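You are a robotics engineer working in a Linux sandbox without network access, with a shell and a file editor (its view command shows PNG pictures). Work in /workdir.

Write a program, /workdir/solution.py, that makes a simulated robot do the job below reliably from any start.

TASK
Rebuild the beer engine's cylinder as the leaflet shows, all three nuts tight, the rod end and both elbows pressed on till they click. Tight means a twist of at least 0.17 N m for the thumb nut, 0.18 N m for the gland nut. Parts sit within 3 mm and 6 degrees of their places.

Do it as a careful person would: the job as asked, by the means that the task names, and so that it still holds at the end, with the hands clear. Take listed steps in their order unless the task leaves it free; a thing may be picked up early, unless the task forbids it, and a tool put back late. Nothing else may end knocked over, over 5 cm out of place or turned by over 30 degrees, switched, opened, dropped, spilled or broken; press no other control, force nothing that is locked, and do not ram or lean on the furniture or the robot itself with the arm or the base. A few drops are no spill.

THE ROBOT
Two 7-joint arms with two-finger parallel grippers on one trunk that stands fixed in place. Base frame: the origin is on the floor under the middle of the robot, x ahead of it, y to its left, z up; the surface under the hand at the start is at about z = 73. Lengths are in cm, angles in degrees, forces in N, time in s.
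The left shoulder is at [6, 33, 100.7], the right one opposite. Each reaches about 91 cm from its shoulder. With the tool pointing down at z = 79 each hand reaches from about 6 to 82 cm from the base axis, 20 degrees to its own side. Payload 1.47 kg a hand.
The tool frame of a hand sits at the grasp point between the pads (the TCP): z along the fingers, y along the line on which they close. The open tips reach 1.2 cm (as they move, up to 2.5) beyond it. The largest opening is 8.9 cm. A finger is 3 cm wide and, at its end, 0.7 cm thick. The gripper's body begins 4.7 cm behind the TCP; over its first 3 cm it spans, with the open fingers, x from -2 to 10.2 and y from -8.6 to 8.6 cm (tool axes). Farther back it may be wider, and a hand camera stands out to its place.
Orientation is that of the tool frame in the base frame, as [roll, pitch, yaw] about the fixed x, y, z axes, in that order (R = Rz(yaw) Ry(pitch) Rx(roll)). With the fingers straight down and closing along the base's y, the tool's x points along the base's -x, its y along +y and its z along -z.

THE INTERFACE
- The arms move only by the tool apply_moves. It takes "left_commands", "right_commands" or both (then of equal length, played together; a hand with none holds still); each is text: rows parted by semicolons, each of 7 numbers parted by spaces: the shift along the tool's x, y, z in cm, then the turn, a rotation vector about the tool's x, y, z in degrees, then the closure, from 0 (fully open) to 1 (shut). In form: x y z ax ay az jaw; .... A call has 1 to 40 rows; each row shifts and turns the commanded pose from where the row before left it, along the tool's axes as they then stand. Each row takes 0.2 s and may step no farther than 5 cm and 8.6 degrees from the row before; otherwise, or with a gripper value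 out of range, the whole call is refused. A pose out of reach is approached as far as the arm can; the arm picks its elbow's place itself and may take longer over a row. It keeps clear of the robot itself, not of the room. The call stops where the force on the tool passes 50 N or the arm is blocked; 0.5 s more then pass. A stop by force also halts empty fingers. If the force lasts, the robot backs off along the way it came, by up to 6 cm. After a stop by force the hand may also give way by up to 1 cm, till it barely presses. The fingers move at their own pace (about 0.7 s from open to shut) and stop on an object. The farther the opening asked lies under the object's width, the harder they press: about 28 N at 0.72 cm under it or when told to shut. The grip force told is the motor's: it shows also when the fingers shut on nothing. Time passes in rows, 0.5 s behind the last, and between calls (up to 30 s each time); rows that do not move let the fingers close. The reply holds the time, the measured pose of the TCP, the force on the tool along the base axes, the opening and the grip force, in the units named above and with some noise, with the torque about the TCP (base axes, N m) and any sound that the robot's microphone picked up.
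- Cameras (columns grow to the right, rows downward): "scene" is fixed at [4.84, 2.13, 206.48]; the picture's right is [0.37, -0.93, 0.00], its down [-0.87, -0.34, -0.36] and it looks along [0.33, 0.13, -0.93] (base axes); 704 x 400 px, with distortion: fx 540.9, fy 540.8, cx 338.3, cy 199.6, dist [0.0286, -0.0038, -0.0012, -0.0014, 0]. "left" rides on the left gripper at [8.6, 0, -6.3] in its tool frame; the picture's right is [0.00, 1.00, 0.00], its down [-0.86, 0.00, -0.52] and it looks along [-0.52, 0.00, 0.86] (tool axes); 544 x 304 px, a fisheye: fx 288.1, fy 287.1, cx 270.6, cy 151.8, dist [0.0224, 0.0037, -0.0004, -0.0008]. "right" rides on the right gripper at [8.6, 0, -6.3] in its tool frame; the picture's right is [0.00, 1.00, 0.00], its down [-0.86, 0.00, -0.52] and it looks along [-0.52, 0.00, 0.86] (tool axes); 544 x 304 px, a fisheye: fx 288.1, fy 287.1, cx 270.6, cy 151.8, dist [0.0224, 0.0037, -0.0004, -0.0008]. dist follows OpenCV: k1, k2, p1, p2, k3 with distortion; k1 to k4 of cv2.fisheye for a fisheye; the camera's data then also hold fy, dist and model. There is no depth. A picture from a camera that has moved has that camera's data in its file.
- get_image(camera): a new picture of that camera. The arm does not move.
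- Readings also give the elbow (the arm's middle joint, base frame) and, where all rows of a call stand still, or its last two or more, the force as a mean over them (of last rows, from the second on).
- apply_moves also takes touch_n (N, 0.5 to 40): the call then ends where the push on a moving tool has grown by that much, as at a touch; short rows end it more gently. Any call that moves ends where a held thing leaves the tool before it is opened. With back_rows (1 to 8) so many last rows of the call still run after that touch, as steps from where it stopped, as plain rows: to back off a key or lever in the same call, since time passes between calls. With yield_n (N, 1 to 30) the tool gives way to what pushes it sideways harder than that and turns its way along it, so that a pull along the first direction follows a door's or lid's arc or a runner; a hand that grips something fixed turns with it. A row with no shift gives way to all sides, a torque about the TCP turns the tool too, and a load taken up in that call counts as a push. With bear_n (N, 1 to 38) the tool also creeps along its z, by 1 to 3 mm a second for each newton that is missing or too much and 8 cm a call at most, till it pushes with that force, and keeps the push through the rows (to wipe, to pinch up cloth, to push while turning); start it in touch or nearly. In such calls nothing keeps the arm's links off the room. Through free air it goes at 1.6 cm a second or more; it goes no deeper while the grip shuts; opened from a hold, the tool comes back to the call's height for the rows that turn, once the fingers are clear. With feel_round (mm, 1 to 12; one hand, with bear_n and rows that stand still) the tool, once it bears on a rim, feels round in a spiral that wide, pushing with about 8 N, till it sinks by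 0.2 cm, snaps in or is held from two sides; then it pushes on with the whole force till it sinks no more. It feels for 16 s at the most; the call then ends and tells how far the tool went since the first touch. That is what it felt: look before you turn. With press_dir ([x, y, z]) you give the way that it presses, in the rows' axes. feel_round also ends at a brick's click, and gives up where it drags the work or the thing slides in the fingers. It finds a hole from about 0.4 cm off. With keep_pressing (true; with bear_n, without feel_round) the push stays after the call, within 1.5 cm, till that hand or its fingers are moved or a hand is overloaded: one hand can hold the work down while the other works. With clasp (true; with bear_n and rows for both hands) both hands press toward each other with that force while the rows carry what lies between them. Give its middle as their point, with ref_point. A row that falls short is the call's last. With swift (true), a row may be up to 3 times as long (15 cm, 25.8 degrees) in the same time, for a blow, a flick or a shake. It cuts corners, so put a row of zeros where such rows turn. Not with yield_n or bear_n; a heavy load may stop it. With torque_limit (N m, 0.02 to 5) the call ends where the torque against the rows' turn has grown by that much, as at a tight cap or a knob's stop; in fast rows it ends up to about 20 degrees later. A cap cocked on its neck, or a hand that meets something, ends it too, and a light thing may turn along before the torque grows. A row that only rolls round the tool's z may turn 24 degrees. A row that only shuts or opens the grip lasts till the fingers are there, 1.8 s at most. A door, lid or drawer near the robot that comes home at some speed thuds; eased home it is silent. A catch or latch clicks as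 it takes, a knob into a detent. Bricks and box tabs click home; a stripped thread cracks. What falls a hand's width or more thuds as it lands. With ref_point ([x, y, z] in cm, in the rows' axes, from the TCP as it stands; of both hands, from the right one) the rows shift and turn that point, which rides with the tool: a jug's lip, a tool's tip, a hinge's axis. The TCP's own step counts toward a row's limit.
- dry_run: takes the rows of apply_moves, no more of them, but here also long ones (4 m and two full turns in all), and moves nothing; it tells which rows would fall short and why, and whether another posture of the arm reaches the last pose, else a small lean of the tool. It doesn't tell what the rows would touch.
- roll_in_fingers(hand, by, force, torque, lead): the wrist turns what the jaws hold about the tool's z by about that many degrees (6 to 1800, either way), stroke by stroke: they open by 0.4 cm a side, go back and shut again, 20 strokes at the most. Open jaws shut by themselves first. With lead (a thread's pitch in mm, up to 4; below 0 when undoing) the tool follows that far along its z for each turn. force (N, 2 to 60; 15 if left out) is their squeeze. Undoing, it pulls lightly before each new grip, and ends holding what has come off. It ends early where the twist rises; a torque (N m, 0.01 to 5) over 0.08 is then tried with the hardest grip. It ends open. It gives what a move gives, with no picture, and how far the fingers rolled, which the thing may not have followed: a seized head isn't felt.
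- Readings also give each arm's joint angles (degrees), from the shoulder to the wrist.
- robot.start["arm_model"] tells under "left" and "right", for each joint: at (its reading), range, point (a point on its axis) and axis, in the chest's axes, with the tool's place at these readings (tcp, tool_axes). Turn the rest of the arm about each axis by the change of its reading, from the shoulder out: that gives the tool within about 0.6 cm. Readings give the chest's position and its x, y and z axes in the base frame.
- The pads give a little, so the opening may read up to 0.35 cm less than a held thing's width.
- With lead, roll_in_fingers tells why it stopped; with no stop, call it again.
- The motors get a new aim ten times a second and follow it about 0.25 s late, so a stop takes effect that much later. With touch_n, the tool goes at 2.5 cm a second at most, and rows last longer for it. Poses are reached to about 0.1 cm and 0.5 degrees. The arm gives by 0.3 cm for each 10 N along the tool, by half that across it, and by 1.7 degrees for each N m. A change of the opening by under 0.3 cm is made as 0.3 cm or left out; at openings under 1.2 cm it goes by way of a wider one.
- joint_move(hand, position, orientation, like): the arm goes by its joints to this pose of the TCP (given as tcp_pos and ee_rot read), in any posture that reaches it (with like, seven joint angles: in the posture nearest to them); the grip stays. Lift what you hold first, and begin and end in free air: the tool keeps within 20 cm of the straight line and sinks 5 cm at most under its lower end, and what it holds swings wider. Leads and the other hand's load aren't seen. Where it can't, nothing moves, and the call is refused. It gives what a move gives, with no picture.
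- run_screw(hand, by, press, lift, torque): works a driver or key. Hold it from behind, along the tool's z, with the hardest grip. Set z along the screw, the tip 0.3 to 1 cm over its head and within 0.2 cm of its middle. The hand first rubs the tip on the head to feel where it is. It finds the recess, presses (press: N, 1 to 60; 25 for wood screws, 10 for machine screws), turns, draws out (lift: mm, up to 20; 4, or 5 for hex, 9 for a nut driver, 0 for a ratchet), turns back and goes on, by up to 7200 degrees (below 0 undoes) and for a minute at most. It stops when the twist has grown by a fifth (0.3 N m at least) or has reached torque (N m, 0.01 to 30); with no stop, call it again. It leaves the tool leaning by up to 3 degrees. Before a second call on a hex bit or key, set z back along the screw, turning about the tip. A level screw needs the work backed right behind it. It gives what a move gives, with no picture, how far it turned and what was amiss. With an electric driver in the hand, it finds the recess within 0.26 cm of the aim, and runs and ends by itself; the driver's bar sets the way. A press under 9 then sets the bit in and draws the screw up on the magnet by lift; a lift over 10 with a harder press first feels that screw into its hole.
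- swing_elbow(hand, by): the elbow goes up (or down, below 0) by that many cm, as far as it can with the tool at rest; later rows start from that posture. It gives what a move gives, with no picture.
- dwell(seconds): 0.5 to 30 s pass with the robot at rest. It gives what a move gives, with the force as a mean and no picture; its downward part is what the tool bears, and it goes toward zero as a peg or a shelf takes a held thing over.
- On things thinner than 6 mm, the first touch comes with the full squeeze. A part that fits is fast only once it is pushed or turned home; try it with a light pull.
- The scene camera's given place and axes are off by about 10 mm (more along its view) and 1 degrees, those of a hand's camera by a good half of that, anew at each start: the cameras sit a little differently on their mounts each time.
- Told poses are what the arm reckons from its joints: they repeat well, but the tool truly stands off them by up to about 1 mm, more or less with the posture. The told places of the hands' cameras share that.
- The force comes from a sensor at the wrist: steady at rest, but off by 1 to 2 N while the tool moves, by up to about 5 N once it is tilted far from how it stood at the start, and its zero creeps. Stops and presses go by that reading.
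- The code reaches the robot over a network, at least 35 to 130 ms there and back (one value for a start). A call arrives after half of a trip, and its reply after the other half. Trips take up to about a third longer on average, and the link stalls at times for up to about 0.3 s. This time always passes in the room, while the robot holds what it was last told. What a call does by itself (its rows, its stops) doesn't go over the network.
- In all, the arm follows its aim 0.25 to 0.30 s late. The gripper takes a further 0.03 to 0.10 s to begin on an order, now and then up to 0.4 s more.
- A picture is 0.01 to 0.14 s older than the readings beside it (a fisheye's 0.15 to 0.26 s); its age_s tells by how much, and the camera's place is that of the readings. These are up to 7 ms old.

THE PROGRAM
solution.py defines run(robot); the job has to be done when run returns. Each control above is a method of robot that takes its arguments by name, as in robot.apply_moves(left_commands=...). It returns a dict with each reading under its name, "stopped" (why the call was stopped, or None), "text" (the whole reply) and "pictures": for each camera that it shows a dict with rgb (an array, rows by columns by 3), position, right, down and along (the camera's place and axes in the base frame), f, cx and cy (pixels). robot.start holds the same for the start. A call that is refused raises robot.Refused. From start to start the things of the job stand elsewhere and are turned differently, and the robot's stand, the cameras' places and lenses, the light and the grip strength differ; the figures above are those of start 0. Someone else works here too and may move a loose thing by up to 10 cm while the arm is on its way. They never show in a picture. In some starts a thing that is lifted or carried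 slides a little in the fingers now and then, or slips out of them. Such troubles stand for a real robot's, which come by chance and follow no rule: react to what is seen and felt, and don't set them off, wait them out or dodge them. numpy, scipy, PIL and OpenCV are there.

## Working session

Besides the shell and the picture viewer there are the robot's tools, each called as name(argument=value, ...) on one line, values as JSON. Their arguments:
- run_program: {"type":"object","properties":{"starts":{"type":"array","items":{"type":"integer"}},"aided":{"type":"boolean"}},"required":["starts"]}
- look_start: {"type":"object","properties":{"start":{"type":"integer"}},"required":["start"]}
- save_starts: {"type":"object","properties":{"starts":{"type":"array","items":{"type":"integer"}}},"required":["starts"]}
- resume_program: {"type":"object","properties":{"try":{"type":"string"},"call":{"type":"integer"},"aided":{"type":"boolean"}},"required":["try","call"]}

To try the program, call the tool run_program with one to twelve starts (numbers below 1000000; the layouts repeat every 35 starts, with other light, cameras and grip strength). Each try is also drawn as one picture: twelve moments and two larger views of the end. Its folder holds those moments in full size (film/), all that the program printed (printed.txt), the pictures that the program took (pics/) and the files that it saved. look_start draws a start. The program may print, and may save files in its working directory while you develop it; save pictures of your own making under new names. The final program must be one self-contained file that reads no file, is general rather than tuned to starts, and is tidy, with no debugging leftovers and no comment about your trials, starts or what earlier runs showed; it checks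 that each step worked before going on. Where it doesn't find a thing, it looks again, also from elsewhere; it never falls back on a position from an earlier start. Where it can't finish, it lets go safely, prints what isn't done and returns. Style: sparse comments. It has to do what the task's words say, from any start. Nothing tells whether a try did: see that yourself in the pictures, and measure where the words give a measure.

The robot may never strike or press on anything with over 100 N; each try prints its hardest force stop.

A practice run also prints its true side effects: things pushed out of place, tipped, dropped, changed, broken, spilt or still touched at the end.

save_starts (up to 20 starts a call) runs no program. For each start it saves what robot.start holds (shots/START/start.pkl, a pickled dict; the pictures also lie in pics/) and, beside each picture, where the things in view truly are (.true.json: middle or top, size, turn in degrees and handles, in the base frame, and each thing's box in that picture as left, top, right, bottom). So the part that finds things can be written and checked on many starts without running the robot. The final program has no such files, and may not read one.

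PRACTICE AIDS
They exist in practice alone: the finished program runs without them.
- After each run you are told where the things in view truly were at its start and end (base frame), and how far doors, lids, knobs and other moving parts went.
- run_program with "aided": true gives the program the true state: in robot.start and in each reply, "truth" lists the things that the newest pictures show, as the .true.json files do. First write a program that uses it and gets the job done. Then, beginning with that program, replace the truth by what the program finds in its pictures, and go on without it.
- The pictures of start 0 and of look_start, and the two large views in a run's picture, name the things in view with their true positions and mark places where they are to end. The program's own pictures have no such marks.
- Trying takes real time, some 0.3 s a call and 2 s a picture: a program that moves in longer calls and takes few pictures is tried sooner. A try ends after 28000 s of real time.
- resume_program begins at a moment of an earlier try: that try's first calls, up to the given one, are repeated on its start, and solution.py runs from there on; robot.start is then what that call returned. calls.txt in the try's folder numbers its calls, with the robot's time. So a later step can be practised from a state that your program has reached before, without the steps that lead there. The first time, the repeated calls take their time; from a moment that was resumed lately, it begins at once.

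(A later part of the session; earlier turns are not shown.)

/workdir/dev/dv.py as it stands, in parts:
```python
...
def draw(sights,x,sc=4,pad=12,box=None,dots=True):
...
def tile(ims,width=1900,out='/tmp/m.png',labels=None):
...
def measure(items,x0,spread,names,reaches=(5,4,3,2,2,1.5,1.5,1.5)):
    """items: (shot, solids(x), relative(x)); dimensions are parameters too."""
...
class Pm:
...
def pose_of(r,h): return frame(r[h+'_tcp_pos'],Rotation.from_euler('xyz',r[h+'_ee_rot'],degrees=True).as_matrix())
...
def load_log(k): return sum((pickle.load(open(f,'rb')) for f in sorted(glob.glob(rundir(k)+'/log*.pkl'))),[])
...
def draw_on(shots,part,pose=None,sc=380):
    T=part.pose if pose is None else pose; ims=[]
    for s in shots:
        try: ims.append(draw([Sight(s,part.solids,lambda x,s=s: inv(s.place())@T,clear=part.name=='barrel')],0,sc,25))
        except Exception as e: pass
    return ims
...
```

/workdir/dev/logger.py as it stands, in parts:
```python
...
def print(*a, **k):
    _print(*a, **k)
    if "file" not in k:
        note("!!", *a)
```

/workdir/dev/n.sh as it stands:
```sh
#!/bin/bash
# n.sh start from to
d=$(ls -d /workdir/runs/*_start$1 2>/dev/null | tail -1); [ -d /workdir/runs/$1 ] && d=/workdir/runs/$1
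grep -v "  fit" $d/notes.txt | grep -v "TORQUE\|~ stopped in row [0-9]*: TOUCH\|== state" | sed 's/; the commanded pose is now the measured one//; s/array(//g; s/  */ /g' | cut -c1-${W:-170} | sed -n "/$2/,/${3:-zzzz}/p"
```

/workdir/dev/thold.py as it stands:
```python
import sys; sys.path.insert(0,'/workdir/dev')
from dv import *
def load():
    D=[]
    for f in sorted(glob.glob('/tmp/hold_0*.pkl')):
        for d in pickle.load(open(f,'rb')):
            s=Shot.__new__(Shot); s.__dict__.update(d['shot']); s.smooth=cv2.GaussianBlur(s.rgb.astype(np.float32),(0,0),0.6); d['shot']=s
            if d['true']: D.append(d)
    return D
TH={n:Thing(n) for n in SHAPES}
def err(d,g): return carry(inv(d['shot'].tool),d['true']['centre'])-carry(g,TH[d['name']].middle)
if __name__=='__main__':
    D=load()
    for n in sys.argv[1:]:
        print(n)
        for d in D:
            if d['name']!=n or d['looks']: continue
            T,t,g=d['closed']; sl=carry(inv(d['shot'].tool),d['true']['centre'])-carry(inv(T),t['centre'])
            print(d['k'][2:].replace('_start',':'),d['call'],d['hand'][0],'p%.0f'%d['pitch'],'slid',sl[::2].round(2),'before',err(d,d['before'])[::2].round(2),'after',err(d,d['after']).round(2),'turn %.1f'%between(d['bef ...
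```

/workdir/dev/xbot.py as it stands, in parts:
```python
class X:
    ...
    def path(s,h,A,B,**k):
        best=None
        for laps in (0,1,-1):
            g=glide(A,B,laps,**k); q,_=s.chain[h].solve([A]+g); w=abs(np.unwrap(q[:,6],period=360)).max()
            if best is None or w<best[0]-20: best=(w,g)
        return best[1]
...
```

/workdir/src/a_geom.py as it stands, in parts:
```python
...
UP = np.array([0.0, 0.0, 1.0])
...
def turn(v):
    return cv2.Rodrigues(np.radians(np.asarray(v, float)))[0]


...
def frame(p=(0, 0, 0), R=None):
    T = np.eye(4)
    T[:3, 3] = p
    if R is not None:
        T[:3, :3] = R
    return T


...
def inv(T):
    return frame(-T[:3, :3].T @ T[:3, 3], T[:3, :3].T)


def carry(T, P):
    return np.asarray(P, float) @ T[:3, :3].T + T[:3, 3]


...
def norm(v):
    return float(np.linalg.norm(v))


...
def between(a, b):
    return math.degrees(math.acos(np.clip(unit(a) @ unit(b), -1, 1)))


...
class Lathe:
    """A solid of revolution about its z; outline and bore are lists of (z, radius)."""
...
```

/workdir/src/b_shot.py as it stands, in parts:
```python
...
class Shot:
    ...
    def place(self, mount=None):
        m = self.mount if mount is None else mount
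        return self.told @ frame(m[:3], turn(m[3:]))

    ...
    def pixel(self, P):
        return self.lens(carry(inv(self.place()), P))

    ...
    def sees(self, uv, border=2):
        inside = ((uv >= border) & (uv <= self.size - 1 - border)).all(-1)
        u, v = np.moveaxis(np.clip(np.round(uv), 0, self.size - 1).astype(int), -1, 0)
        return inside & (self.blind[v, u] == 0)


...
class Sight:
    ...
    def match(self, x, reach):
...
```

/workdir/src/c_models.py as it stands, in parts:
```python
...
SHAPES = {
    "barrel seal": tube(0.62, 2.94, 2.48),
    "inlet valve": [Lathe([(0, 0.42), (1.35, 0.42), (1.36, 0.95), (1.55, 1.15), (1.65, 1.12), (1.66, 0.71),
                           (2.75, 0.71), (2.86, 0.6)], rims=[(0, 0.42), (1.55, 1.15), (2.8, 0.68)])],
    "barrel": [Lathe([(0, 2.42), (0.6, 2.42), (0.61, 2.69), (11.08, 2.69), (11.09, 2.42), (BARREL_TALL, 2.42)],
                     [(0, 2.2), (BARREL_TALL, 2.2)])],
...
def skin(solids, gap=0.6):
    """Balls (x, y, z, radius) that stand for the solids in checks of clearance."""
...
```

```bash
cd /workdir && cat > /tmp/a.py <<'EOF'
import sys; sys.path.insert(0,'/workdir/dev')
from thold import *
D=load()
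for n in SHAPES:
    rows=[d for d in D if d['name']==n and not d['looks']]
    print(n,len(rows),'before mean',np.median([err(d,d['before']) for d in rows],0).round(2),'sd',np.std([err(d,d['before']) for d in rows],0).round(2))
    for d in rows:
        T,t,g=d['closed']; sl=carry(inv(d['shot'].tool),d['true']['centre'])-carry(inv(T),t['centre'])
        s=d['shot']; P=TH[n].skin[:,:3]; a,b=[s.pixel(carry(s.tool@d[k],P)) for k in ('before','after')]; m=s.sees(a)
        px=np.linalg.norm(a-b,axis=1)[m].mean()
        mv=norm(err(d,d['before'])-err(d,d['after']))
        if mv>0.07 or norm(sl)>0.17: print('  ',d['k'][2:].replace('_start',':'),d['call'],'p%.0f'%d['pitch'],'slid',sl[::2].round(2),'bef',err(d,d['before'])[::2].round(2),'aft',err(d,d['after'])[::2].round(2),'turn %.0f px %.1f'%(between(d['before'][:3,2],d['after'][:3,2]),px),'t',d['true']['tilt'],'%.0f'%between((s.tool@d['before'])[:3,2],UP))
EOF
python3 /tmp/a.py | sed 's/  */ /g'
```

```text
barrel seal 24 before mean [-0.02 0.01 -0.09] sd [0.09 0.06 0.12]
 4:11 97 p0 slid [-0.01 0.06] bef [-0.02 -0.03] aft [0.03 0.02] turn 0 px 1.6 t 0 0
 4:11 206 p50 slid [-0.08 0. ] bef [-0.18 -0.23] aft [-0.04 -0.03] turn 0 px 5.1 t 0 0
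 4:13 251 p50 slid [ 0.11 -0.06] bef [-0.02 -0.33] aft [-0.03 0.07] turn 0 px 6.2 t 1 0
 4:14 251 p50 slid [-0.01 0.03] bef [-0.05 -0.14] aft [-0.08 0.11] turn 0 px 3.6 t 1 0
 4:16 212 p50 slid [ 0.03 -0.06] bef [-0.07 -0.32] aft [-0.1 0.04] turn 5 px 6.0 t 1 0
 4:17 239 p50 slid [-0. -0.] bef [-0.14 -0.3 ] aft [-0.06 0.02] turn 0 px 6.6 t 1 0
 4:18 261 p50 slid [0.1 0.03] bef [-0.13 -0.11] aft [-0.16 0.25] turn 1 px 5.0 t 3 0
 4:19 213 p50 slid [ 0.03 -0.06] bef [-0.02 -0.41] aft [-0.01 0.12] turn 2 px 8.2 t 2 0
 4:22 419 p0 slid [0.09 0.03] bef [-0.03 -0.05] aft [ 0.1 -0. ] turn 0 px 2.9 t 1 0
 4:22 547 p50 slid [0.03 0.03] bef [-0.03 -0.16] aft [-0.06 0.06] turn 0 px 2.7 t 1 0
 4:5 104 p0 slid [0.12 0.1 ] bef [0.07 0.04] aft [0.12 0.1 ] turn 0 px 1.9 t 0 0
 4:5 228 p50 slid [0.03 0.07] bef [-0.06 -0.31] aft [-0.14 0.13] turn 0 px 5.9 t 3 0
 4:6 324 p50 slid [-0.09 -0.02] bef [-0.16 -0.23] aft [-0.05 -0.02] turn 1 px 4.6 t 0 0
 4:7 214 p50 slid [0.09 0.08] bef [ 0.06 -0.24] aft [-0.06 0.17] turn 2 px 5.0 t 3 0
inlet valve 14 before mean [0.02 0. 0. ] sd [0.08 0.05 0.04]
 4:11 60 p0 slid [-0.02 0.06] bef [-0.04 -0.01] aft [ 0.08 -0.01] turn 2 px 1.8 t 1 0
 4:14 98 p0 slid [0.01 0.11] bef [0.02 0.04] aft [ 0.12 -0.01] turn 2 px 0.8 t 1 0
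 4:16 60 p0 slid [0.07 0.02] bef [ 0.1 -0.05] aft [ 0.19 -0.04] turn 3 px 1.6 t 2 0
 4:17 56 p0 slid [-0.02 0.05] bef [-0.04 -0.02] aft [ 0.09 -0.04] turn 2 px 1.8 t 0 0
 4:19 60 p0 slid [0.03 0.29] bef [0.11 0.02] aft [ 0.12 -0.06] turn 1 px 1.1 t 0 0
 4:19 76 p0 slid [-0.1 0.08] bef [-0.16 0.01] aft [-0.05 -0.03] turn 2 px 1.2 t 0 0
 4:21 108 p0 slid [0.01 0.02] bef [ 0.05 -0.05] aft [ 0.17 -0.15] turn 2 px 0.6 t 0 0
 4:5 62 p0 slid [ 0.05 -0.04] bef [ 0.05 -0.11] aft [ 0.19 -0.17] turn 2 px 1.3 t 2 0
 4:6 124 p47 slid [ 0.05 -0.04] bef [0.07 0.05] aft [-0.03 -0. ] turn 4 px 2.5 t 1 0
 4:6 142 p0 slid [-0.06 0.04] bef [-0.15 0.01] aft [ 0.05 -0.04] turn 3 px 2.1 t 1 0
 4:7 60 p0 slid [0.01 0.03] bef [ 0.02 -0.04] aft [ 0.18 -0.1 ] turn 2 px 1.3 t 1 0
barrel 16 before mean [ 0.02 0.01 -0. ] sd [0.04 0.07 0.04]
piston 12 before mean [0.04 0.01 0.01] sd [0.04 0.08 0.03]
 4:21 202 p10 slid [-0.06 -0.03] bef [ 0.07 -0. ] aft [ 0.18 -0.06] turn 1 px 1.6 t 0 0
piston flap 13 before mean [ 0.03 -0. -0.04] sd [0.06 0.03 0.05]
top end 12 before mean [ 0.01 -0.01 -0.01] sd [0.03 0.07 0.04]
 4:5 273 p15 slid [-0.02 0.03] bef [0.01 0.03] aft [0.05 0.09] turn 0 px 1.4 t 0 0
thumb nut 24 before mean [0.08 0.01 0. ] sd [0.06 0.03 0.04]
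 4:21 327 p10 slid [-0.17 -0.04] bef [-0.06 -0.03] aft [ 0.03 -0.16] turn 1 px 1.0 t 0 0
 4:5 401 p0 slid [ 0.09 -0.01] bef [ 0.17 -0.02] aft [0.27 0.01] turn 1 px 1.9 t 0 0
rod seal 12 before mean [ 0.06 0. -0. ] sd [0.04 0.05 0.04]
 4:11 521 p10 slid [ 0.04 -0.06] bef [ 0.05 -0.06] aft [ 0.15 -0.1 ] turn 0 px 1.0 t 0 0
 4:22 882 p0 slid [0. 0.03] bef [0.06 0.03] aft [0.1 0.13] turn 4 px 2.0 t 0 0
gland nut 12 before mean [-0.03 0.02 0.05] sd [0.09 0.07 0.06]
 4:14 602 p0 slid [-0.02 -0.07] bef [ 0.02 -0.01] aft [-0.11 0.05] turn 1 px 1.2 t 3 0
 4:16 594 p0 slid [0.07 0.01] bef [0.08 0.08] aft [-0.11 0.2 ] turn 1 px 1.6 t 3 0
 4:17 619 p0 slid [ 0.06 -0.06] bef [ 0.1 -0.01] aft [-0.08 0.08] turn 4 px 2.3 t 2 0
 4:18 640 p0 slid [ 0.01 -0.03] bef [ 0.18 -0.04] aft [-0.05 0.18] turn 3 px 1.7 t 0 0
 4:5 624 p10 slid [ 0.02 -0.03] bef [ 0.03 -0.03] aft [-0.17 0.12] turn 2 px 1.3 t 0 0
 4:7 554 p0 slid [-0.01 -0.07] bef [-0.03 -0.02] aft [-0.2 0.08] turn 5 px 2.5 t 2 0
rod end 14 before mean [ 0.02 0.01 -0.04] sd [0.37 0.04 0.38]
 4:11 903 p52 slid [0.05 0.04] bef [ 0.04 -0. ] aft [ 0.25 -0.22] turn 2 px 1.4 t 0 0
 4:11 993 p10 slid [-0.06 -0.05] bef [-1.33 1.38] aft [-1.66 1.38] turn 20 px 11.2 t 107 0
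 4:13 807 p62 slid [-0.1 -0.04] bef [ 0.13 -0.22] aft [ 0.22 -0.12] turn 1 px 3.7 t 1 0
 4:18 954 p52 slid [-0.01 -0.03] bef [-0.01 -0.06] aft [0.02 0.23] turn 6 px 5.8 t 1 0
 4:19 778 p62 slid [0.02 0.01] bef [ 0.16 -0.11] aft [ 0.21 -0.04] turn 0 px 2.3 t 0 0
 4:21 842 p52 slid [-0.2 -0.03] bef [-0.15 -0.02] aft [-0.03 0.06] turn 8 px 3.9 t 1 0
 4:5 850 p56 slid [-0.01 0.05] bef [ 0.13 -0.1 ] aft [ 0.19 -0.04] turn 0 px 2.1 t 1 0
inlet elbow 30 before mean [ 0.02 0.02 -0.01] sd [0.07 0.07 0.06]
 4:18 729 p-34 slid [-0.01 0.07] bef [-0.08 0.11] aft [-0.07 0.11] turn 0 px 0.4 t 0 0
 4:19 640 p55 slid [-0.01 -0.19] bef [-0.04 -0.16] aft [-0.03 -0.14] turn 0 px 0.3 t 1 0
 4:19 656 p-38 slid [0.04 0.09] bef [-0.03 0.1 ] aft [-0.03 0.09] turn 0 px 0.4 t 0 0
 4:21 676 p55 slid [-0.1 -0.04] bef [-0.17 -0. ] aft [-0.16 -0. ] turn 0 px 0.1 t 0 0
 4:21 697 p-38 slid [ 0.02 -0.02] bef [-0.03 -0.02] aft [ 0.02 -0.06] turn 3 px 1.4 t 0 0
 4:5 709 p-42 slid [0.03 0.04] bef [0.11 0.01] aft [-0. 0.11] turn 0 px 0.5 t 0 0
 4:6 764 p-34 slid [-0.07 0.07] bef [-0.03 0. ] aft [-0.02 -0. ] turn 0 px 1.0 t 1 0
 4:7 639 p-48 slid [-0.08 -0.07] bef [-0.08 -0.06] aft [ 0.01 -0.11] turn 1 px 0.6 t 1 0
outlet elbow 33 before mean [0. 0. 0.01] sd [0.04 0.05 0.07]
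 4:16 726 p55 slid [-0.04 -0.11] bef [-0.03 -0.04] aft [-0.16 0.15] turn 1 px 1.1 t 1 0
 4:17 856 p0 slid [-0.05 0.04] bef [-0.06 0.03] aft [-0.02 0.1 ] turn 1 px 2.0 t 0 0
 4:18 798 p55 slid [0.02 0.04] bef [0.01 0.06] aft [0.05 0.17] turn 0 px 2.2 t 0 0
 4:18 851 p62 slid [-0.15 -0.18] bef [ 0.05 -0.16] aft [ 0.04 -0.09] turn 1 px 1.8 t 1 0
 4:5 792 p55 slid [-0.07 -0.06] bef [-0. -0.1] aft [ 0.06 -0.07] turn 1 px 1.7 t 1 0
```

```bash
cd /workdir && cat > /tmp/a.py <<'EOF'
import sys,re; sys.path.insert(0,'/workdir/dev')
from dv import *
N=0
for d in sorted(glob.glob('/workdir/runs/0[23][0-9]_start*')):
    k=os.path.basename(d)
    if not os.path.exists(d+'/fits.pkl') or not glob.glob(d+'/log*.pkl'): continue
    try: log=load_log(k+'/'[:0]) if False else sum((pickle.load(open(f,'rb')) for f in sorted(glob.glob(d+'/log*.pkl'))),[])
    except Exception: continue
    b,_=pickle.load(open(d+'/fits.pkl','rb')); last=None; name=None; cnt=0
    for l in open(d+'/notes.txt'):
        m=re.match(r'\[\d+\] move ([a-z ]+) (left|right)',l)
        if m: name,h=m[1],m[2]
        if 'DROP' in l: last=None; print(k,'DROP')
        if 'left the tool' in l: print(k,name,l[:60].strip())
        m=re.match(r'\[(\d+)\] (hold|close True)',l)
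        if m and name:
            n=int(m[1])-b
            r=next(x[2] for x in log[n::-1] if isinstance(x[2],dict) and 'left_tcp_pos' in x[2]); T=pose_of(r,h)
            tr=next(x[2]['truth'] for x in log[n::-1] if isinstance(x[2],dict) and x[2].get('truth'))
            t=min((t for t in tr if t['name'].endswith(name)),key=lambda t:norm(np.array(t['centre'])-T[:3,3]),default=None)
            if t is None: continue
            c=carry(inv(T),t['centre'])
            if m[2]=='hold' and last is not None:
                cnt+=1
                if norm(c-last[0])>0.22: print(k,n+b,name,'slid',(c-last[0]).round(2),'down0',(-last[1][2,:3]).round(1),'down1',(-T[2,:3]).round(1),'tilt',last[2],t['tilt'],'F',r[h+'_grasp_force'])
                last=None
            elif m[2]!='hold': last=(c,T,t['tilt'])
    N+=cnt
print(N)
EOF
python3 /tmp/a.py | sed 's/  */ /g' | uniq | head -70
```

```text
024_start81 barrel seal [49] ~ heard: thud | stopped in row 13: the held thing lef
024_start81 barrel seal [49] !! lower_seal: the left hand was stopped on its way: st
024_start81 barrel seal <run_path>.Trouble: the left hand was stopped on its way: st
026_start71 barrel seal [73] ~ stopped in row 3: the held thing left the tool; the
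026_start81 barrel seal [74] ~ stopped in row 3: the held thing left the tool; the
027_start81 barrel seal [75] ~ stopped in row 2: the held thing left the tool; the
028_start81 barrel seal [73] ~ stopped in row 3: the held thing left the tool; the
028_start81 120 barrel slid [ 0.02 -0. 0.25] down0 [0. 0. 1.] down1 [-0. 0. 1.] tilt 0 1 F 27.2
031_start1 barrel seal [84] ~ stopped in row 3: the held thing left the tool; the
031_start1 barrel seal [239] ~ stopped in row 2: the held thing left the tool; th
031_start1 257 top end slid [-0.29 -0.01 0.25] down0 [-0.5 0. 0.9] down1 [-0.5 0. 0.9] tilt 0 2 F 25.8
031_start1 inlet elbow [656] ~ stopped in row 5: the held thing left the tool; th
031_start12 barrel seal [60] ~ stopped in row 3: the held thing left the tool; the
031_start12 barrel seal [193] ~ stopped in row 2: the held thing left the tool; th
031_start12 top end [212] ~ stopped in row 14: the held thing left the tool; t
031_start12 rod seal [532] ~ stopped in row 4: the held thing left the tool; th
031_start12 outlet elbow [677] ~ stopped in row 1: the held thing left the tool; th
031_start14 barrel seal [116] ~ stopped in row 3: the held thing left the tool; th
031_start14 barrel seal [275] ~ stopped in row 3: the held thing left the tool; th
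031_start22 barrel seal [287] ~ stopped in row 3: the held thing left the tool; th
031_start23 barrel seal [241] ~ stopped in row 3: the held thing left the tool; th
031_start26 barrel seal [81] ~ stopped in row 4: the held thing left the tool; the
031_start26 barrel seal [245] ~ stopped in row 4: the held thing left the tool; th
031_start3 None [67] ~ stopped in row 4: the held thing left the tool; the
031_start3 barrel seal [121] ~ heard: thud | stopped in row 12: the held thing le
031_start31 barrel seal [138] ~ stopped in row 3: the held thing left the tool; th
031_start31 barrel seal [322] ~ stopped in row 3: the held thing left the tool; th
031_start31 344 top end slid [0.08 0.04 0.25] down0 [-0.3 -0. 1. ] down1 [-0.3 -0. 1. ] tilt 0 4 F 23.3
031_start31 thumb nut [474] ~ heard: thud | stopped in row 6: the held thing lef
031_start32 barrel seal [62] ~ stopped in row 3: the held thing left the tool; the
031_start32 barrel seal [226] ~ stopped in row 3: the held thing left the tool; th
031_start32 rod end [729] ~ stopped in row 6: the held thing left the tool; th
031_start630 barrel seal [77] ~ stopped in row 3: the held thing left the tool; the
031_start630 barrel seal [235] ~ stopped in row 3: the held thing left the tool; th
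031_start630 inlet elbow [653] ~ stopped in row 6: the held thing left the tool; th
031_start630 inlet elbow [700] ~ stopped in row 1: the held thing left the tool; th
031_start630 inlet elbow [802] ~ stopped in row 1: the held thing left the tool; th
031_start630 rod end [971] ~ heard: thud | stopped in row 20: the held thing le
032_start10 barrel seal [106] ~ stopped in row 3: the held thing left the tool; th
032_start10 piston flap [328] ~ heard: thud | stopped in row 11: the held thing le
032_start14 barrel seal [103] ~ stopped in row 4: the held thing left the tool; th
032_start14 barrel seal [269] ~ stopped in row 7: the held thing left the tool; th
032_start14 331 barrel seal slid [-0.26 -0.03 0.07] down0 [-0.8 0. 0.6] down1 [-0.8 0. 0.6] tilt 178 169 F 26.2
032_start15 None [56] ~ stopped in row 5: the held thing left the tool; the
032_start15 barrel seal [131] ~ stopped in row 3: the held thing left the tool; th
032_start15 barrel [178] ~ stopped in row 4: the held thing left the tool; th
032_start21 barrel seal [241] ~ stopped in row 4: the held thing left the tool; th
032_start21 barrel seal [392] ~ stopped in row 3: the held thing left the tool; th
032_start21 gland nut [703] ~ stopped in row 7: the held thing left the tool; th
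032_start22 barrel seal [235] ~ stopped in row 4: the held thing left the tool; th
032_start22 barrel seal [391] ~ stopped in row 3: the held thing left the tool; th
032_start26 barrel seal [83] ~ stopped in row 4: the held thing left the tool; the
032_start26 barrel seal [248] ~ stopped in row 3: the held thing left the tool; th
032_start31 barrel seal [114] ~ stopped in row 4: the held thing left the tool; th
032_start31 barrel seal [286] ~ stopped in row 3: the held thing left the tool; th
032_start4 barrel seal [76] ~ stopped in row 3: the held thing left the tool; the
032_start6 barrel seal [115] ~ stopped in row 3: the held thing left the tool; th
032_start6 piston flap [208] ~ heard: thud | stopped in row 13: the held thing le
032_start6 barrel seal [329] ~ heard: thud | stopped in row 9: the held thing lef
032_start6 barrel seal [376] ~ stopped in row 2: the held thing left the tool; th
032_start70 barrel seal [80] ~ stopped in row 3: the held thing left the tool; the
032_start70 barrel seal [234] ~ stopped in row 2: the held thing left the tool; th
032_start8 barrel seal [81] ~ stopped in row 3: the held thing left the tool; the
032_start8 barrel seal [238] ~ stopped in row 3: the held thing left the tool; th
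032_start9 barrel seal [99] ~ stopped in row 3: the held thing left the tool; the
032_start9 144 barrel slid [0.06 0.07 0.55] down0 [-0.2 0. 1. ] down1 [-0.2 0. 1. ] tilt 0 1 F 26.7
032_start9 348 piston slid [-0.18 -0.08 2.68] down0 [-0. 0. 1.] down1 [-0. -0. 1.] tilt 0 1 F 27.6
032_start9 piston flap [385] ~ heard: thud | stopped in row 10: the held thing le
033_start10 piston [173] ~ stopped in row 5: the held thing left the tool; th
033_start10 barrel seal [277] ~ stopped in row 3: the held thing left the tool; th
```

```bash
cd /workdir && cat > /tmp/a.py <<'EOF'
import sys; sys.path.insert(0,'/workdir/dev')
from thold import *
D=load(); ims=[];labs=[]
for d in D:
    if d['name']!='rod end' or d['looks']: continue
    s=d['shot']; p=TH['rod end']
    for k in ('before','after'):
        if k=='after' and norm(d['before']-d['after'])<0.1: continue
        ims+=draw_on([s],p,s.tool@d[k],300); labs.append(d['k'][9:]+k)
tile(ims,labels=labs)
EOF
python3 /tmp/a.py; for k in 11:903 18:954 21:842 13:807 16:785; do grep "^\[${k#*:}\]   fit look_at_hold" runs/034_start${k%:*}/notes.txt; done
```

```text
[903]   fit look_at_hold [ 0.   -0.    0.    0.09  0.    0.  ] n 93 share 0.50
[903]   fit look_at_hold [-0.2  -0.    0.17  1.82  0.    0.  ] n 93 share 0.67
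[954]   fit look_at_hold [-0.02  0.   -0.02 -0.05  0.    0.  ] n 81 share 0.47
[954]   fit look_at_hold [-0.1   0.   -0.12 -6.11  0.    0.  ] n 78 share 0.66
[842]   fit look_at_hold [-0.    0.   -0.   -0.01  0.    0.  ] n 105 share 0.47
[842]   fit look_at_hold [-0.2  -0.    0.13 -7.9   0.    0.  ] n 99 share 0.74
[807]   fit look_at_hold [-0. -0.  0.  0.  0.  0.] n 27 share 0.13
[807]   fit look_at_hold [-0.1  -0.   -0.13 -1.02  0.    0.  ] n 27 share 0.78
[785]   fit look_at_hold [-0.01 -0.   -0.01  0.08  0.    0.  ] n 28 share 0.79
[785]   fit look_at_hold [-0.01 -0.   -0.05 -0.73  0.    0.  ] n 28 share 0.78
```

View /tmp/m.png

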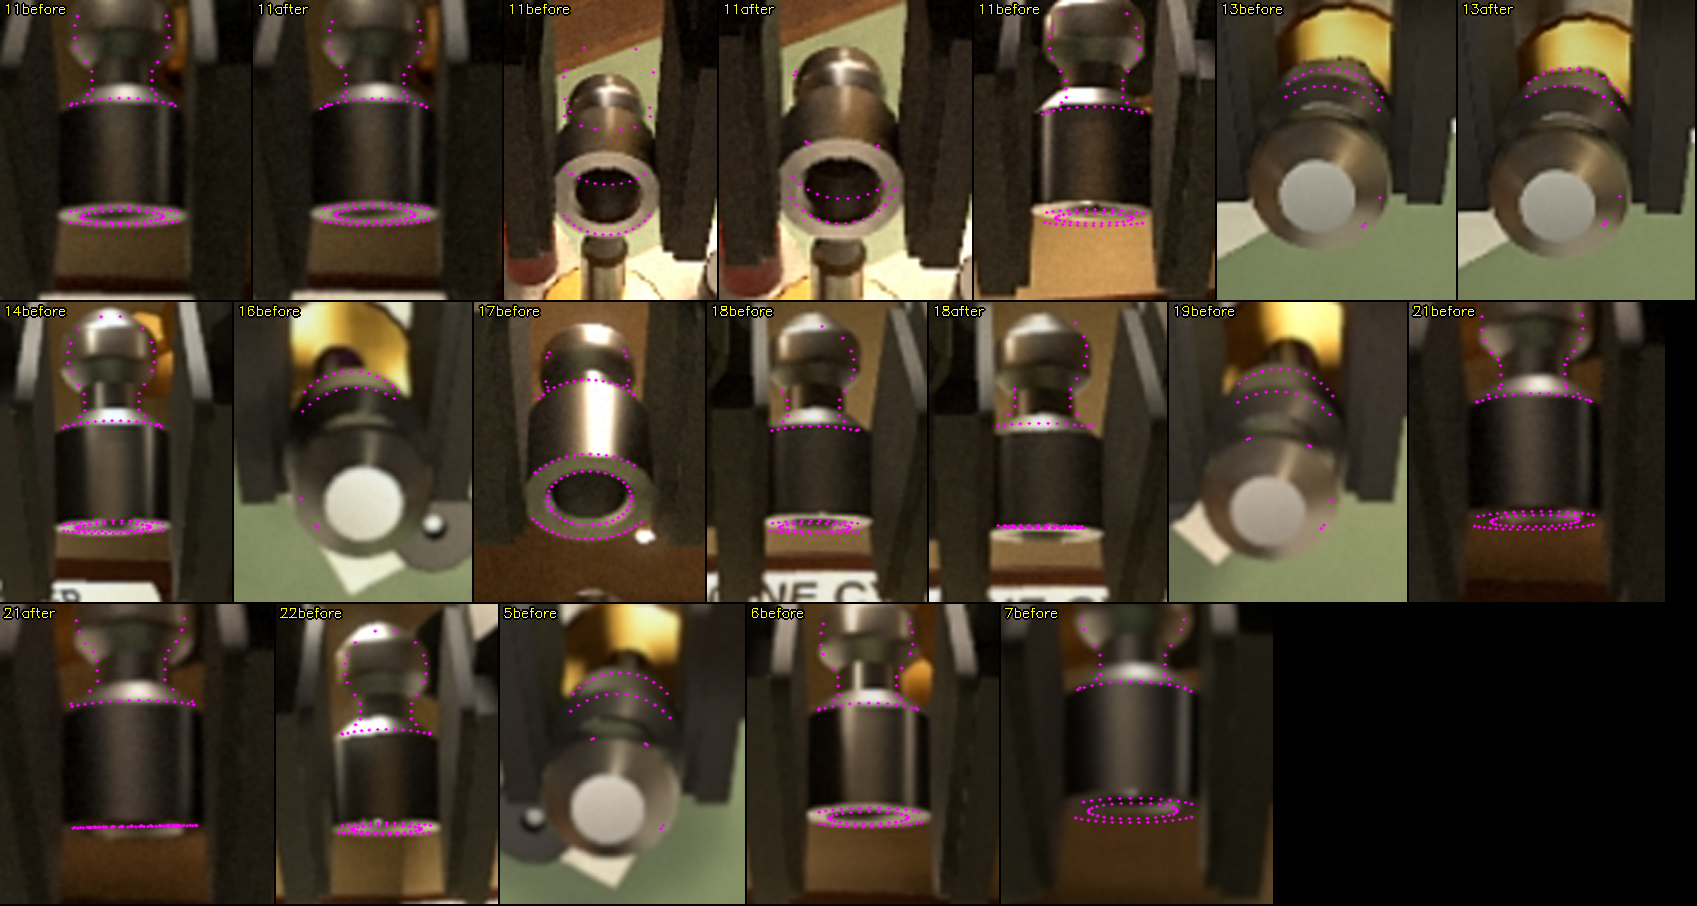

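```bash
cd /workdir && sed -n '/^class Lathe/,/^class Mouth/p' src/a_geom.py; cat > /tmp/a.py <<'EOF'
import sys; sys.path.insert(0,'/workdir/dev')
from thold import *
D=[d for d in load() if d['name']=='rod end' and not d['looks'] and d['call'] not in (993,)]
print(D[0]['true'])
k=dict(zs=(1.55,.1),r=(.94,.001),zn=(1.9,.1),rn=(.46,.05),z1=(2.2,.1),z2=(2.6,.1),rb=(.78,.05),z3=(3.1,.1),rt=(.37,.05),zt=(3.6,.001))
for i in range(len(D)):
    for a,s in (('x',.1),('y',.05),('z',.1),('t',1)): k[f'{a}{i}']=(0,s)
P=Pm(**k)
def sol(x):
    o=P(x); return [Lathe([(0,o.r),(o.zs,o.r),(o.zn,o.rn),(o.z1,o.rn),(o.z2,o.rb),(o.z3,o.rb),(o.zt,o.rt)],[(0,0.58),(1.2,0.55),(1.21,-1)],rims=[(0,o.r),(o.zs,o.r),(0,0.6),(o.zt,o.rt)])]
items=[]
for i,d in enumerate(D):
    s=d['shot']; g=frame(err(d,d['before'])*(1,0,1))@d['before']
    items.append((s,sol,lambda x,i=i,g=g,s=s: inv(s.place())@s.tool@frame(x[10+4*i:13+4*i],turn((0,x[13+4*i],0)))@g,False,False))
f,ss=measure(items,P.x0,P.sp,P.names[:10])
tile([draw([s],f.x,300,15) for s in ss])
EOF
python3 /tmp/a.py
```

```text
class Lathe:
    """A solid of revolution about its z; outline and bore are lists of (z, radius)."""

    def __init__(self, outline, bore=None, at=None, rims=None):
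        self.outline = np.array(outline, float)
        self.bore = None if bore is None else np.array(bore, float)
        self.at = np.eye(4) if at is None else at
        self.back = inv(self.at)
        mouths = [] if bore is None else [bore[0], bore[-1]]
        self.rims = list(outline) + mouths if rims is None else rims

    def depth(self, P):
        """Roughly the distance of the points from the solid; below zero inside it."""
        x, y, z = np.moveaxis(carry(self.back, P), -1, 0)
        r = np.hypot(x, y)
        side = r - np.interp(z, *self.outline.T)
        if self.bore is not None:
            side = np.maximum(side, np.interp(z, *self.bore.T) - r)
        ends = np.maximum(self.outline[0, 0] - z, z - self.outline[-1, 0])
        return np.where((side > 0) & (ends > 0), np.hypot(side, ends), np.maximum(side, ends))

    def edges(self, eye, step):
        ex, ey, ez = carry(self.back, eye)
        P, T = [], []
        for z, r in self.rims:
            a = np.linspace(0, 2 * np.pi, max(16, int(6.3 * r / step)), endpoint=False)
            c, s = np.cos(a), np.sin(a)
            P.append(np.stack([r * c, r * s, z + 0 * a], 1))
            T.append(np.stack([-s, c, 0 * a], 1))
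        for (z0, r0), (z1, r1) in zip(self.outline, self.outline[1:]):
            if z1 - z0 < 0.05:
                continue
            k = (r0 + (r1 - r0) / (z1 - z0) * (ez - z0)) / (math.hypot(ex, ey) + 1e-9)
            if abs(k) >= 1:
                continue
            n = max(1, int((z1 - z0) / step))
            t = (np.arange(n)[:, None] + 0.5) / n
            for a in math.atan2(ey, ex) + math.acos(k) * np.array([1, -1]):
                p0 = np.array([r0 * math.cos(a), r0 * math.sin(a), z0])
                p1 = np.array([r1 * math.cos(a), r1 * math.sin(a), z1])
                P.append(p0 + t * (p1 - p0))
                T.append(np.tile(unit(p1 - p0), (n, 1)))
        if not P:
            return np.zeros((0, 3)), np.zeros((0, 3))
        return carry(self.at, np.vstack(P)), np.vstack(T) @ self.at[:3, :3].T


class Box:
    def __init__(self, low, high):
        self.low, self.high = np.array(low, float), np.array(high, float)

    def depth(self, P):
        d = np.maximum(self.low - P, P - self.high)
        return np.linalg.norm(np.maximum(d, 0), axis=-1) + np.minimum(d.max(-1), 0)

    def edges(self, eye, step):
        P, T = [], []
        for i in range(3):
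            j, k = (i + 1) % 3, (i + 2) % 3
            n = max(1, int((self.high[i] - self.low[i]) / step))
            for a in (self.low[j], self.high[j]):
                for b in (self.low[k], self.high[k]):
                    p = np.empty((n, 3))
                    p[:, i] = self.low[i] + (np.arange(n) + 0.5) / n * (self.high[i] - self.low[i])
                    p[:, j], p[:, k] = a, b
                    P.append(p)
                    T.append(np.tile(np.eye(3)[i], (n, 1)))
        return np.vstack(P), np.vstack(T)


class Mouth:
{'name': 'rod end', 'centre': [65.8, 7.1, 100.6], 'size': [1.9, 1.9, 3.6], 'yaw': 149.0, 'tilt': 0, 'foot_top_z': [98.8, 102.4]}Traceback (most recent call last):
  File "/tmp/a.py", line 15, in <module>
    f,ss=measure(items,P.x0,P.sp,P.names[:10])
         ~~~~~~~^^^^^^^^^^^^^^^^^^^^^^^^^^^^^^
  File "/workdir/dev/dv.py", line 53, in measure
    f=Fit(ss,x0,spread,reaches)
  File "<src>", line 392, in __init__
  File "<src>", line 364, in match
  File "/workdir/dev/dv.py", line 41, in outline
    s.solids=s.f(x); Sight.outline(s,x); s.x0=x.copy()
                     ~~~~~~~~~~~~~^^^^^
  File "<src>", line 339, in outline
  File "/tmp/a.py", line 14, in <lambda>
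    items.append((s,sol,lambda x,i=i,g=g,s=s: inv(s.place())@s.tool@frame(x[10+4*i:13+4*i],turn((0,x[13+4*i],0)))@g,False,False))
                                                                                                   ~^^^^^^^^
IndexError: index 61 is out of bounds for axis 0 with size 59
```

View /tmp/m.png

```text
The path /tmp/m.png does not exist. Please provide a valid path.
```

```bash
cd /workdir && sed -i "s/k\[f'{a}{i}'\]/k[f'{a}_{i}']/" /tmp/a.py && python3 /tmp/a.py
```

```text
{'name': 'rod end', 'centre': [65.8, 7.1, 100.6], 'size': [1.9, 1.9, 3.6], 'yaw': 149.0, 'tilt': 0, 'foot_top_z': [98.8, 102.4]}
zs=1.496(0.009) r=0.940(0.001) zn=1.937(0.039) rn=0.477(0.019) z1=2.216(0.054) z2=2.606(0.054) rb=0.796(0.010) z3=3.145(0.061) rt=0.404(0.008) zt=3.600(0.001)
share [0.8  0.83 0.68 0.77 0.62 0.78 0.71 0.54 0.72 0.65 0.67 0.8  0.69]
```

View /tmp/m.png

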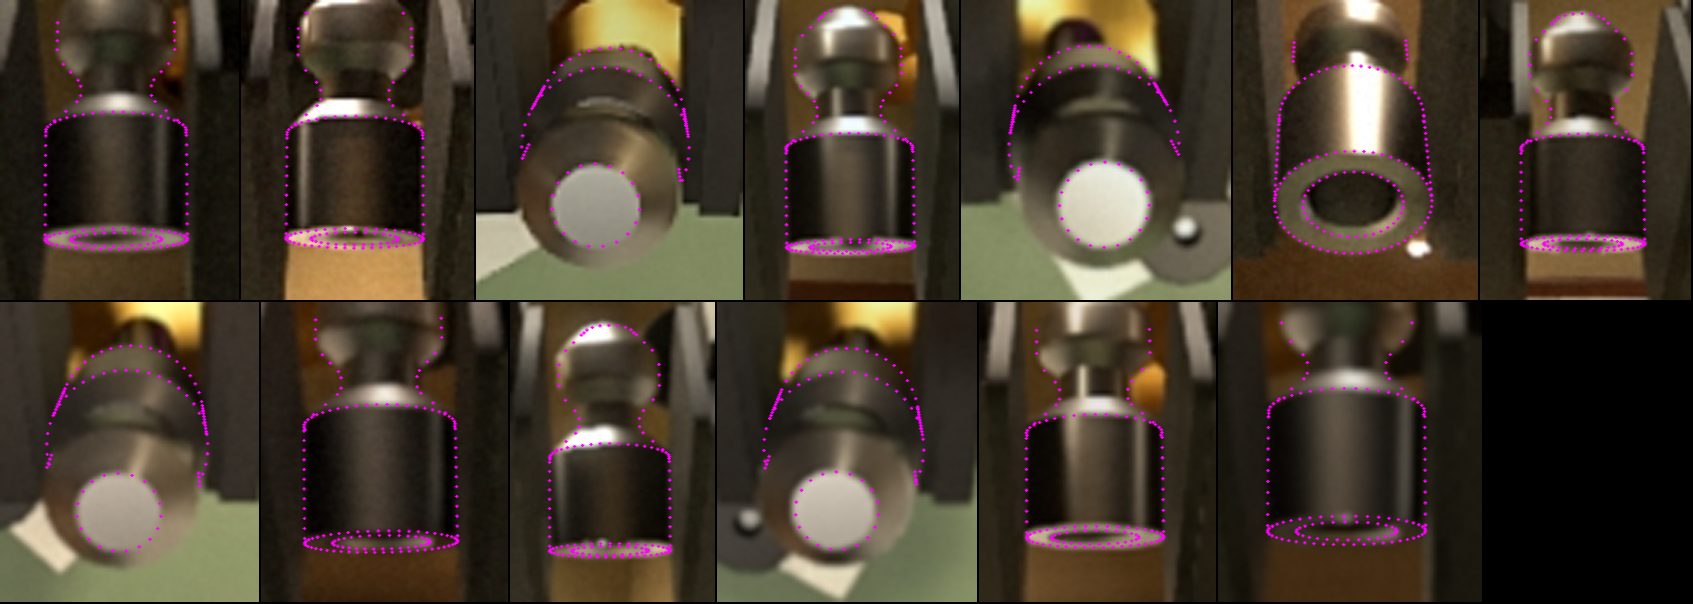

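```bash
cd /workdir && W=150 dev/n.sh 6 "# flap" "# upper" | head -30; W=150 dev/n.sh 22 "# clear" "# valve" | cut -c1-150 | head -60; cat > /tmp/a.py <<'EOF'
import re,glob,numpy as np
D={}
for d in glob.glob('/workdir/runs/03[34]_start*'):
    for l in open(d+'/notes.txt'):
        m=re.match(r'\[\d+\] seated ([a-z ]+) \(.* saw \(.*merit (\S+) n (\d+)',l)
        if m: D.setdefault(m[1],[]).append(float(m[2]))
for k,v in D.items(): print(k,np.sort(v)[:9],np.median(v))
EOF
python3 /tmp/a.py
```

```text
[245] # flap
[249] tip [ 0.1 -0.03 0. ] (0.1,-0.1,3.2-24.2 y-73 t0)
[249] move piston flap left p10 w3.4 s3.9 
[257] close True 3.15 8.6 err [-0.01 0.04 0.04] tilt 0/0
[260] hold err [0.06 0.08 0.07] tilt 0/0
[263] lower 17.92 [-0.11 -0.1 0.98] err [-0.02 0.02 0.08] tilt 0/0
[265] hold err [0.08 0.04 0.06] tilt 1/0
[268] lower 17.91 [0.33 0.11 0.42] err [0.04 0.03 0.1 ] tilt 1/0
[270] hold err [0.05 0.12 0.03] tilt 1/0
[275] lower 17.94 [-0.21 0.18 0.63] err [-0. 0.11 0.07] tilt 1/0
[275] trouble the piston flap does not go in
[275] !! flap: the piston flap does not go in
[279] hold err [0.06 0.02 0.08] tilt 0/1
[284] lower -0.04 [-0.08 0. 0.12] err [0.05 0.08 0.05] tilt 1/0
[290] tip [-0.04 0.01 0. ] (0.1,-0.1,3.2-24.2 y-73 t0)
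[290] move piston flap left p0 w3.4 s4.2 
[298] close True 3.2 7.1 err [0.03 0.05 0.05] tilt 0/0
[301] hold err [ 0. 0.01 -0. ] tilt 0/0
[305] lower 12.84 [ 0.14 -0.04 0.16] err [-0.01 0.03 0.07] tilt 0/0
[308] seated piston flap (0.1,-0.1,6.0-6.8 y169 t0) saw None merit 0.11 n 60
[312] seated piston flap (0.1,-0.1,6.0-6.8 y169 t0) saw ([-0.05, -0.06, -0.03]), 'tilt 1 yaw -0.0') merit 0.00 n 0
[312] # upper_seal
[46] # clear_the_way
[46] aside outlet elbow None (-5.7,4.6,0.1-2.5 y-58 t90)
[46] aside outlet elbow None (-5.7,4.6,0.1-2.5 y-58 t90)
[46] aside outlet elbow None (-5.7,4.6,0.1-2.5 y-58 t90)
[65] sought [('outlet elbow', [-5.6, 4.3, 1.2]), 87, '(-5.5,4.2,0.1-2.5 y-59 t90)')] merit 0.61 n 204
[65] dragged outlet elbow
[65] aside outlet elbow None (-5.5,4.2,0.1-2.5 y-59 t90)
[65] aside outlet elbow None (-5.5,4.2,0.1-2.5 y-59 t90)
[91] sought [('outlet elbow', [-6.2, 5. , 1.9]), 86, '(-6.2,4.9,0.2-3.8 y121 t90)')] merit 0.62 n 209
[91] dragged outlet elbow
[91] aside outlet elbow None (-6.2,4.9,0.2-3.8 y121 t90)
[91] aside outlet elbow None (-6.2,4.9,0.2-3.8 y121 t90)
[91] aside outlet elbow None (-6.2,4.9,0.2-3.8 y121 t90)
[115] sought [('outlet elbow', [-6.5, 6. , 2.1]), 89, '(-6.5,5.9,0.4-4.0 y126 t90)')] merit 0.53 n 212
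[115] dragged outlet elbow
[115] aside outlet elbow None (-6.5,5.9,0.4-4.0 y126 t90)
[115] aside outlet elbow None (-6.5,5.9,0.4-4.0 y126 t90)
[115] aside outlet elbow None (-6.5,5.9,0.4-4.0 y126 t90)
[139] sought [('outlet elbow', [-5.3, 3.6, 1.4]), 91, '(-5.4,3.6,0.5-2.6 y108 t90)')] merit 0.59 n 180
[139] dragged outlet elbow
[139] aside outlet elbow ('right', 'lean 62 w1.8 g2.5 c1.3 s2.1') (-5.4,3.6,0.5-2.6 y108 t90)
[150] close False 2.48 0.0 
[150] aside outlet elbow None (-5.3,3.6,0.5-2.6 y108 t90)
[150] aside outlet elbow None (-5.3,3.6,0.5-2.6 y108 t90)
[171] sought [('outlet elbow', [-5.1, 4. , 1.2]), 88, '(-5.2,3.9,0.1-2.5 y-67 t90)')] merit 0.44 n 179
[171] dragged outlet elbow
[171] aside outlet elbow None (-5.2,3.9,0.1-2.5 y-67 t90)
[171] aside outlet elbow None (-5.2,3.9,0.1-2.5 y-67 t90)
[197] sought [('outlet elbow', [-5. , 4. , 1.1]), 85, '(-5.0,3.9,0.1-2.5 y-55 t90)')] merit 0.63 n 186
[197] dragged outlet elbow
[197] aside outlet elbow None (-5.0,3.9,0.1-2.5 y-55 t90)
[197] aside outlet elbow None (-5.0,3.9,0.1-2.5 y-55 t90)
[223] sought [('outlet elbow', [-4.8, 3.8, 1.3]), 89, '(-4.8,3.6,0.1-2.5 y-49 t90)')] merit 0.52 n 160
[223] dragged outlet elbow
[223] aside outlet elbow None (-4.8,3.6,0.1-2.5 y-49 t90)
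[223] aside outlet elbow None (-4.8,3.6,0.1-2.5 y-49 t90)
[249] sought [('outlet elbow', [-4.7, 3.7, 1.2]), 91, '(-4.7,3.6,0.1-2.5 y-48 t90)')] merit 0.50 n 152
[249] dragged outlet elbow
[249] trouble the outlet elbow could not be taken
[249] aside outlet elbow None (-4.7,3.6,0.1-2.5 y-48 t90)
[249] aside outlet elbow None (-4.7,3.6,0.1-2.5 y-48 t90)
[275] sought [('outlet elbow', [-6.1, 4.8, 2.1]), 89, '(-6.1,4.8,0.4-4.0 y133 t90)')] merit 0.46 n 215
[275] dragged outlet elbow
[275] aside outlet elbow None (-6.1,4.8,0.4-4.0 y133 t90)
[275] aside outlet elbow None (-6.1,4.8,0.4-4.0 y133 t90)
[275] aside outlet elbow None (-6.1,4.8,0.4-4.0 y133 t90)
[303] sought [('outlet elbow', [-8.8, 7.4, 1.2]), 87, '(-8.8,7.4,-0.4-2.7 y-42 t90)')] merit 0.69 n 194
[303] dragged outlet elbow
[303] aside outlet elbow ('right', 'lean 31 w3.3 g4.4 c0.0 s6.2') (-8.8,7.4,-0.4-2.7 y-42 t90)
[318] ~ stopped in row 1: the held thing left the tool
[320] close False 4.39 0.0 
[320] aside outlet elbow ('left', 'lean 33 w3.3 g4.4 c0.0 s5.5') (-9.6,7.6,-0.7-2.9 y-19 t109)
[333] sought [('outlet elbow', [-9.6, 7.7, 1.2]), 112, '(-9.6,7.6,-0.7-2.9 y-19 t109)')] merit 0.65 n 195
[333] aside outlet elbow ('right', 'lean 20 w0.9 g1.6 c1.0 s5.2') (-9.6,7.6,-0.7-2.9 y-19 t109)
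[346] close True 0.89 27.9 err [-0.03 0.05 -0.08] tilt 109/111
[349] hold err [ 0.03 0.06 -0.05] tilt 88/90
[352] lower 0.10 [0. 0.08 0.46] err [-0.01 -0.01 -0.1 ] tilt 88/90
[354] # valve
barrel seal [0.12 0.15 0.21 0.3  0.34 0.44 0.48 0.51 0.53] 0.75
inlet valve [0.46 0.52 0.53 0.53 0.57 0.61 0.63 0.64 0.65] 0.7
barrel [0.22 0.23 0.24 0.26 0.27 0.28 0.28 0.29 0.29] 0.305
piston [0.39 0.4  0.41 0.41 0.43 0.43 0.45 0.46 0.46] 0.47
piston flap [0. 0. 0. 0. 0. 0. 0. 0. 0.] 0.0
top end [0.63 0.64 0.65 0.67 0.67 0.68 0.7  0.7  0.7 ] 0.72
thumb nut [0.52 0.61 0.65 0.67 0.67 0.69 0.7  0.7  0.7 ] 0.765
rod seal [0.08 0.09 0.09 0.1  0.32 0.33 0.38 0.43 0.47] 0.55
gland nut [0.43 0.44 0.45 0.51 0.51 0.54 0.55 0.55 0.57] 0.57
inlet elbow [0.19 0.19 0.2  0.2  0.2  0.21 0.21 0.22 0.22] 0.61
outlet elbow [0.42 0.46 0.49 0.5  0.51 0.52 0.53 0.54 0.55] 0.61
rod end [0.22 0.24 0.31 0.34 0.43 0.45 0.5  0.53 0.57] 0.635
```

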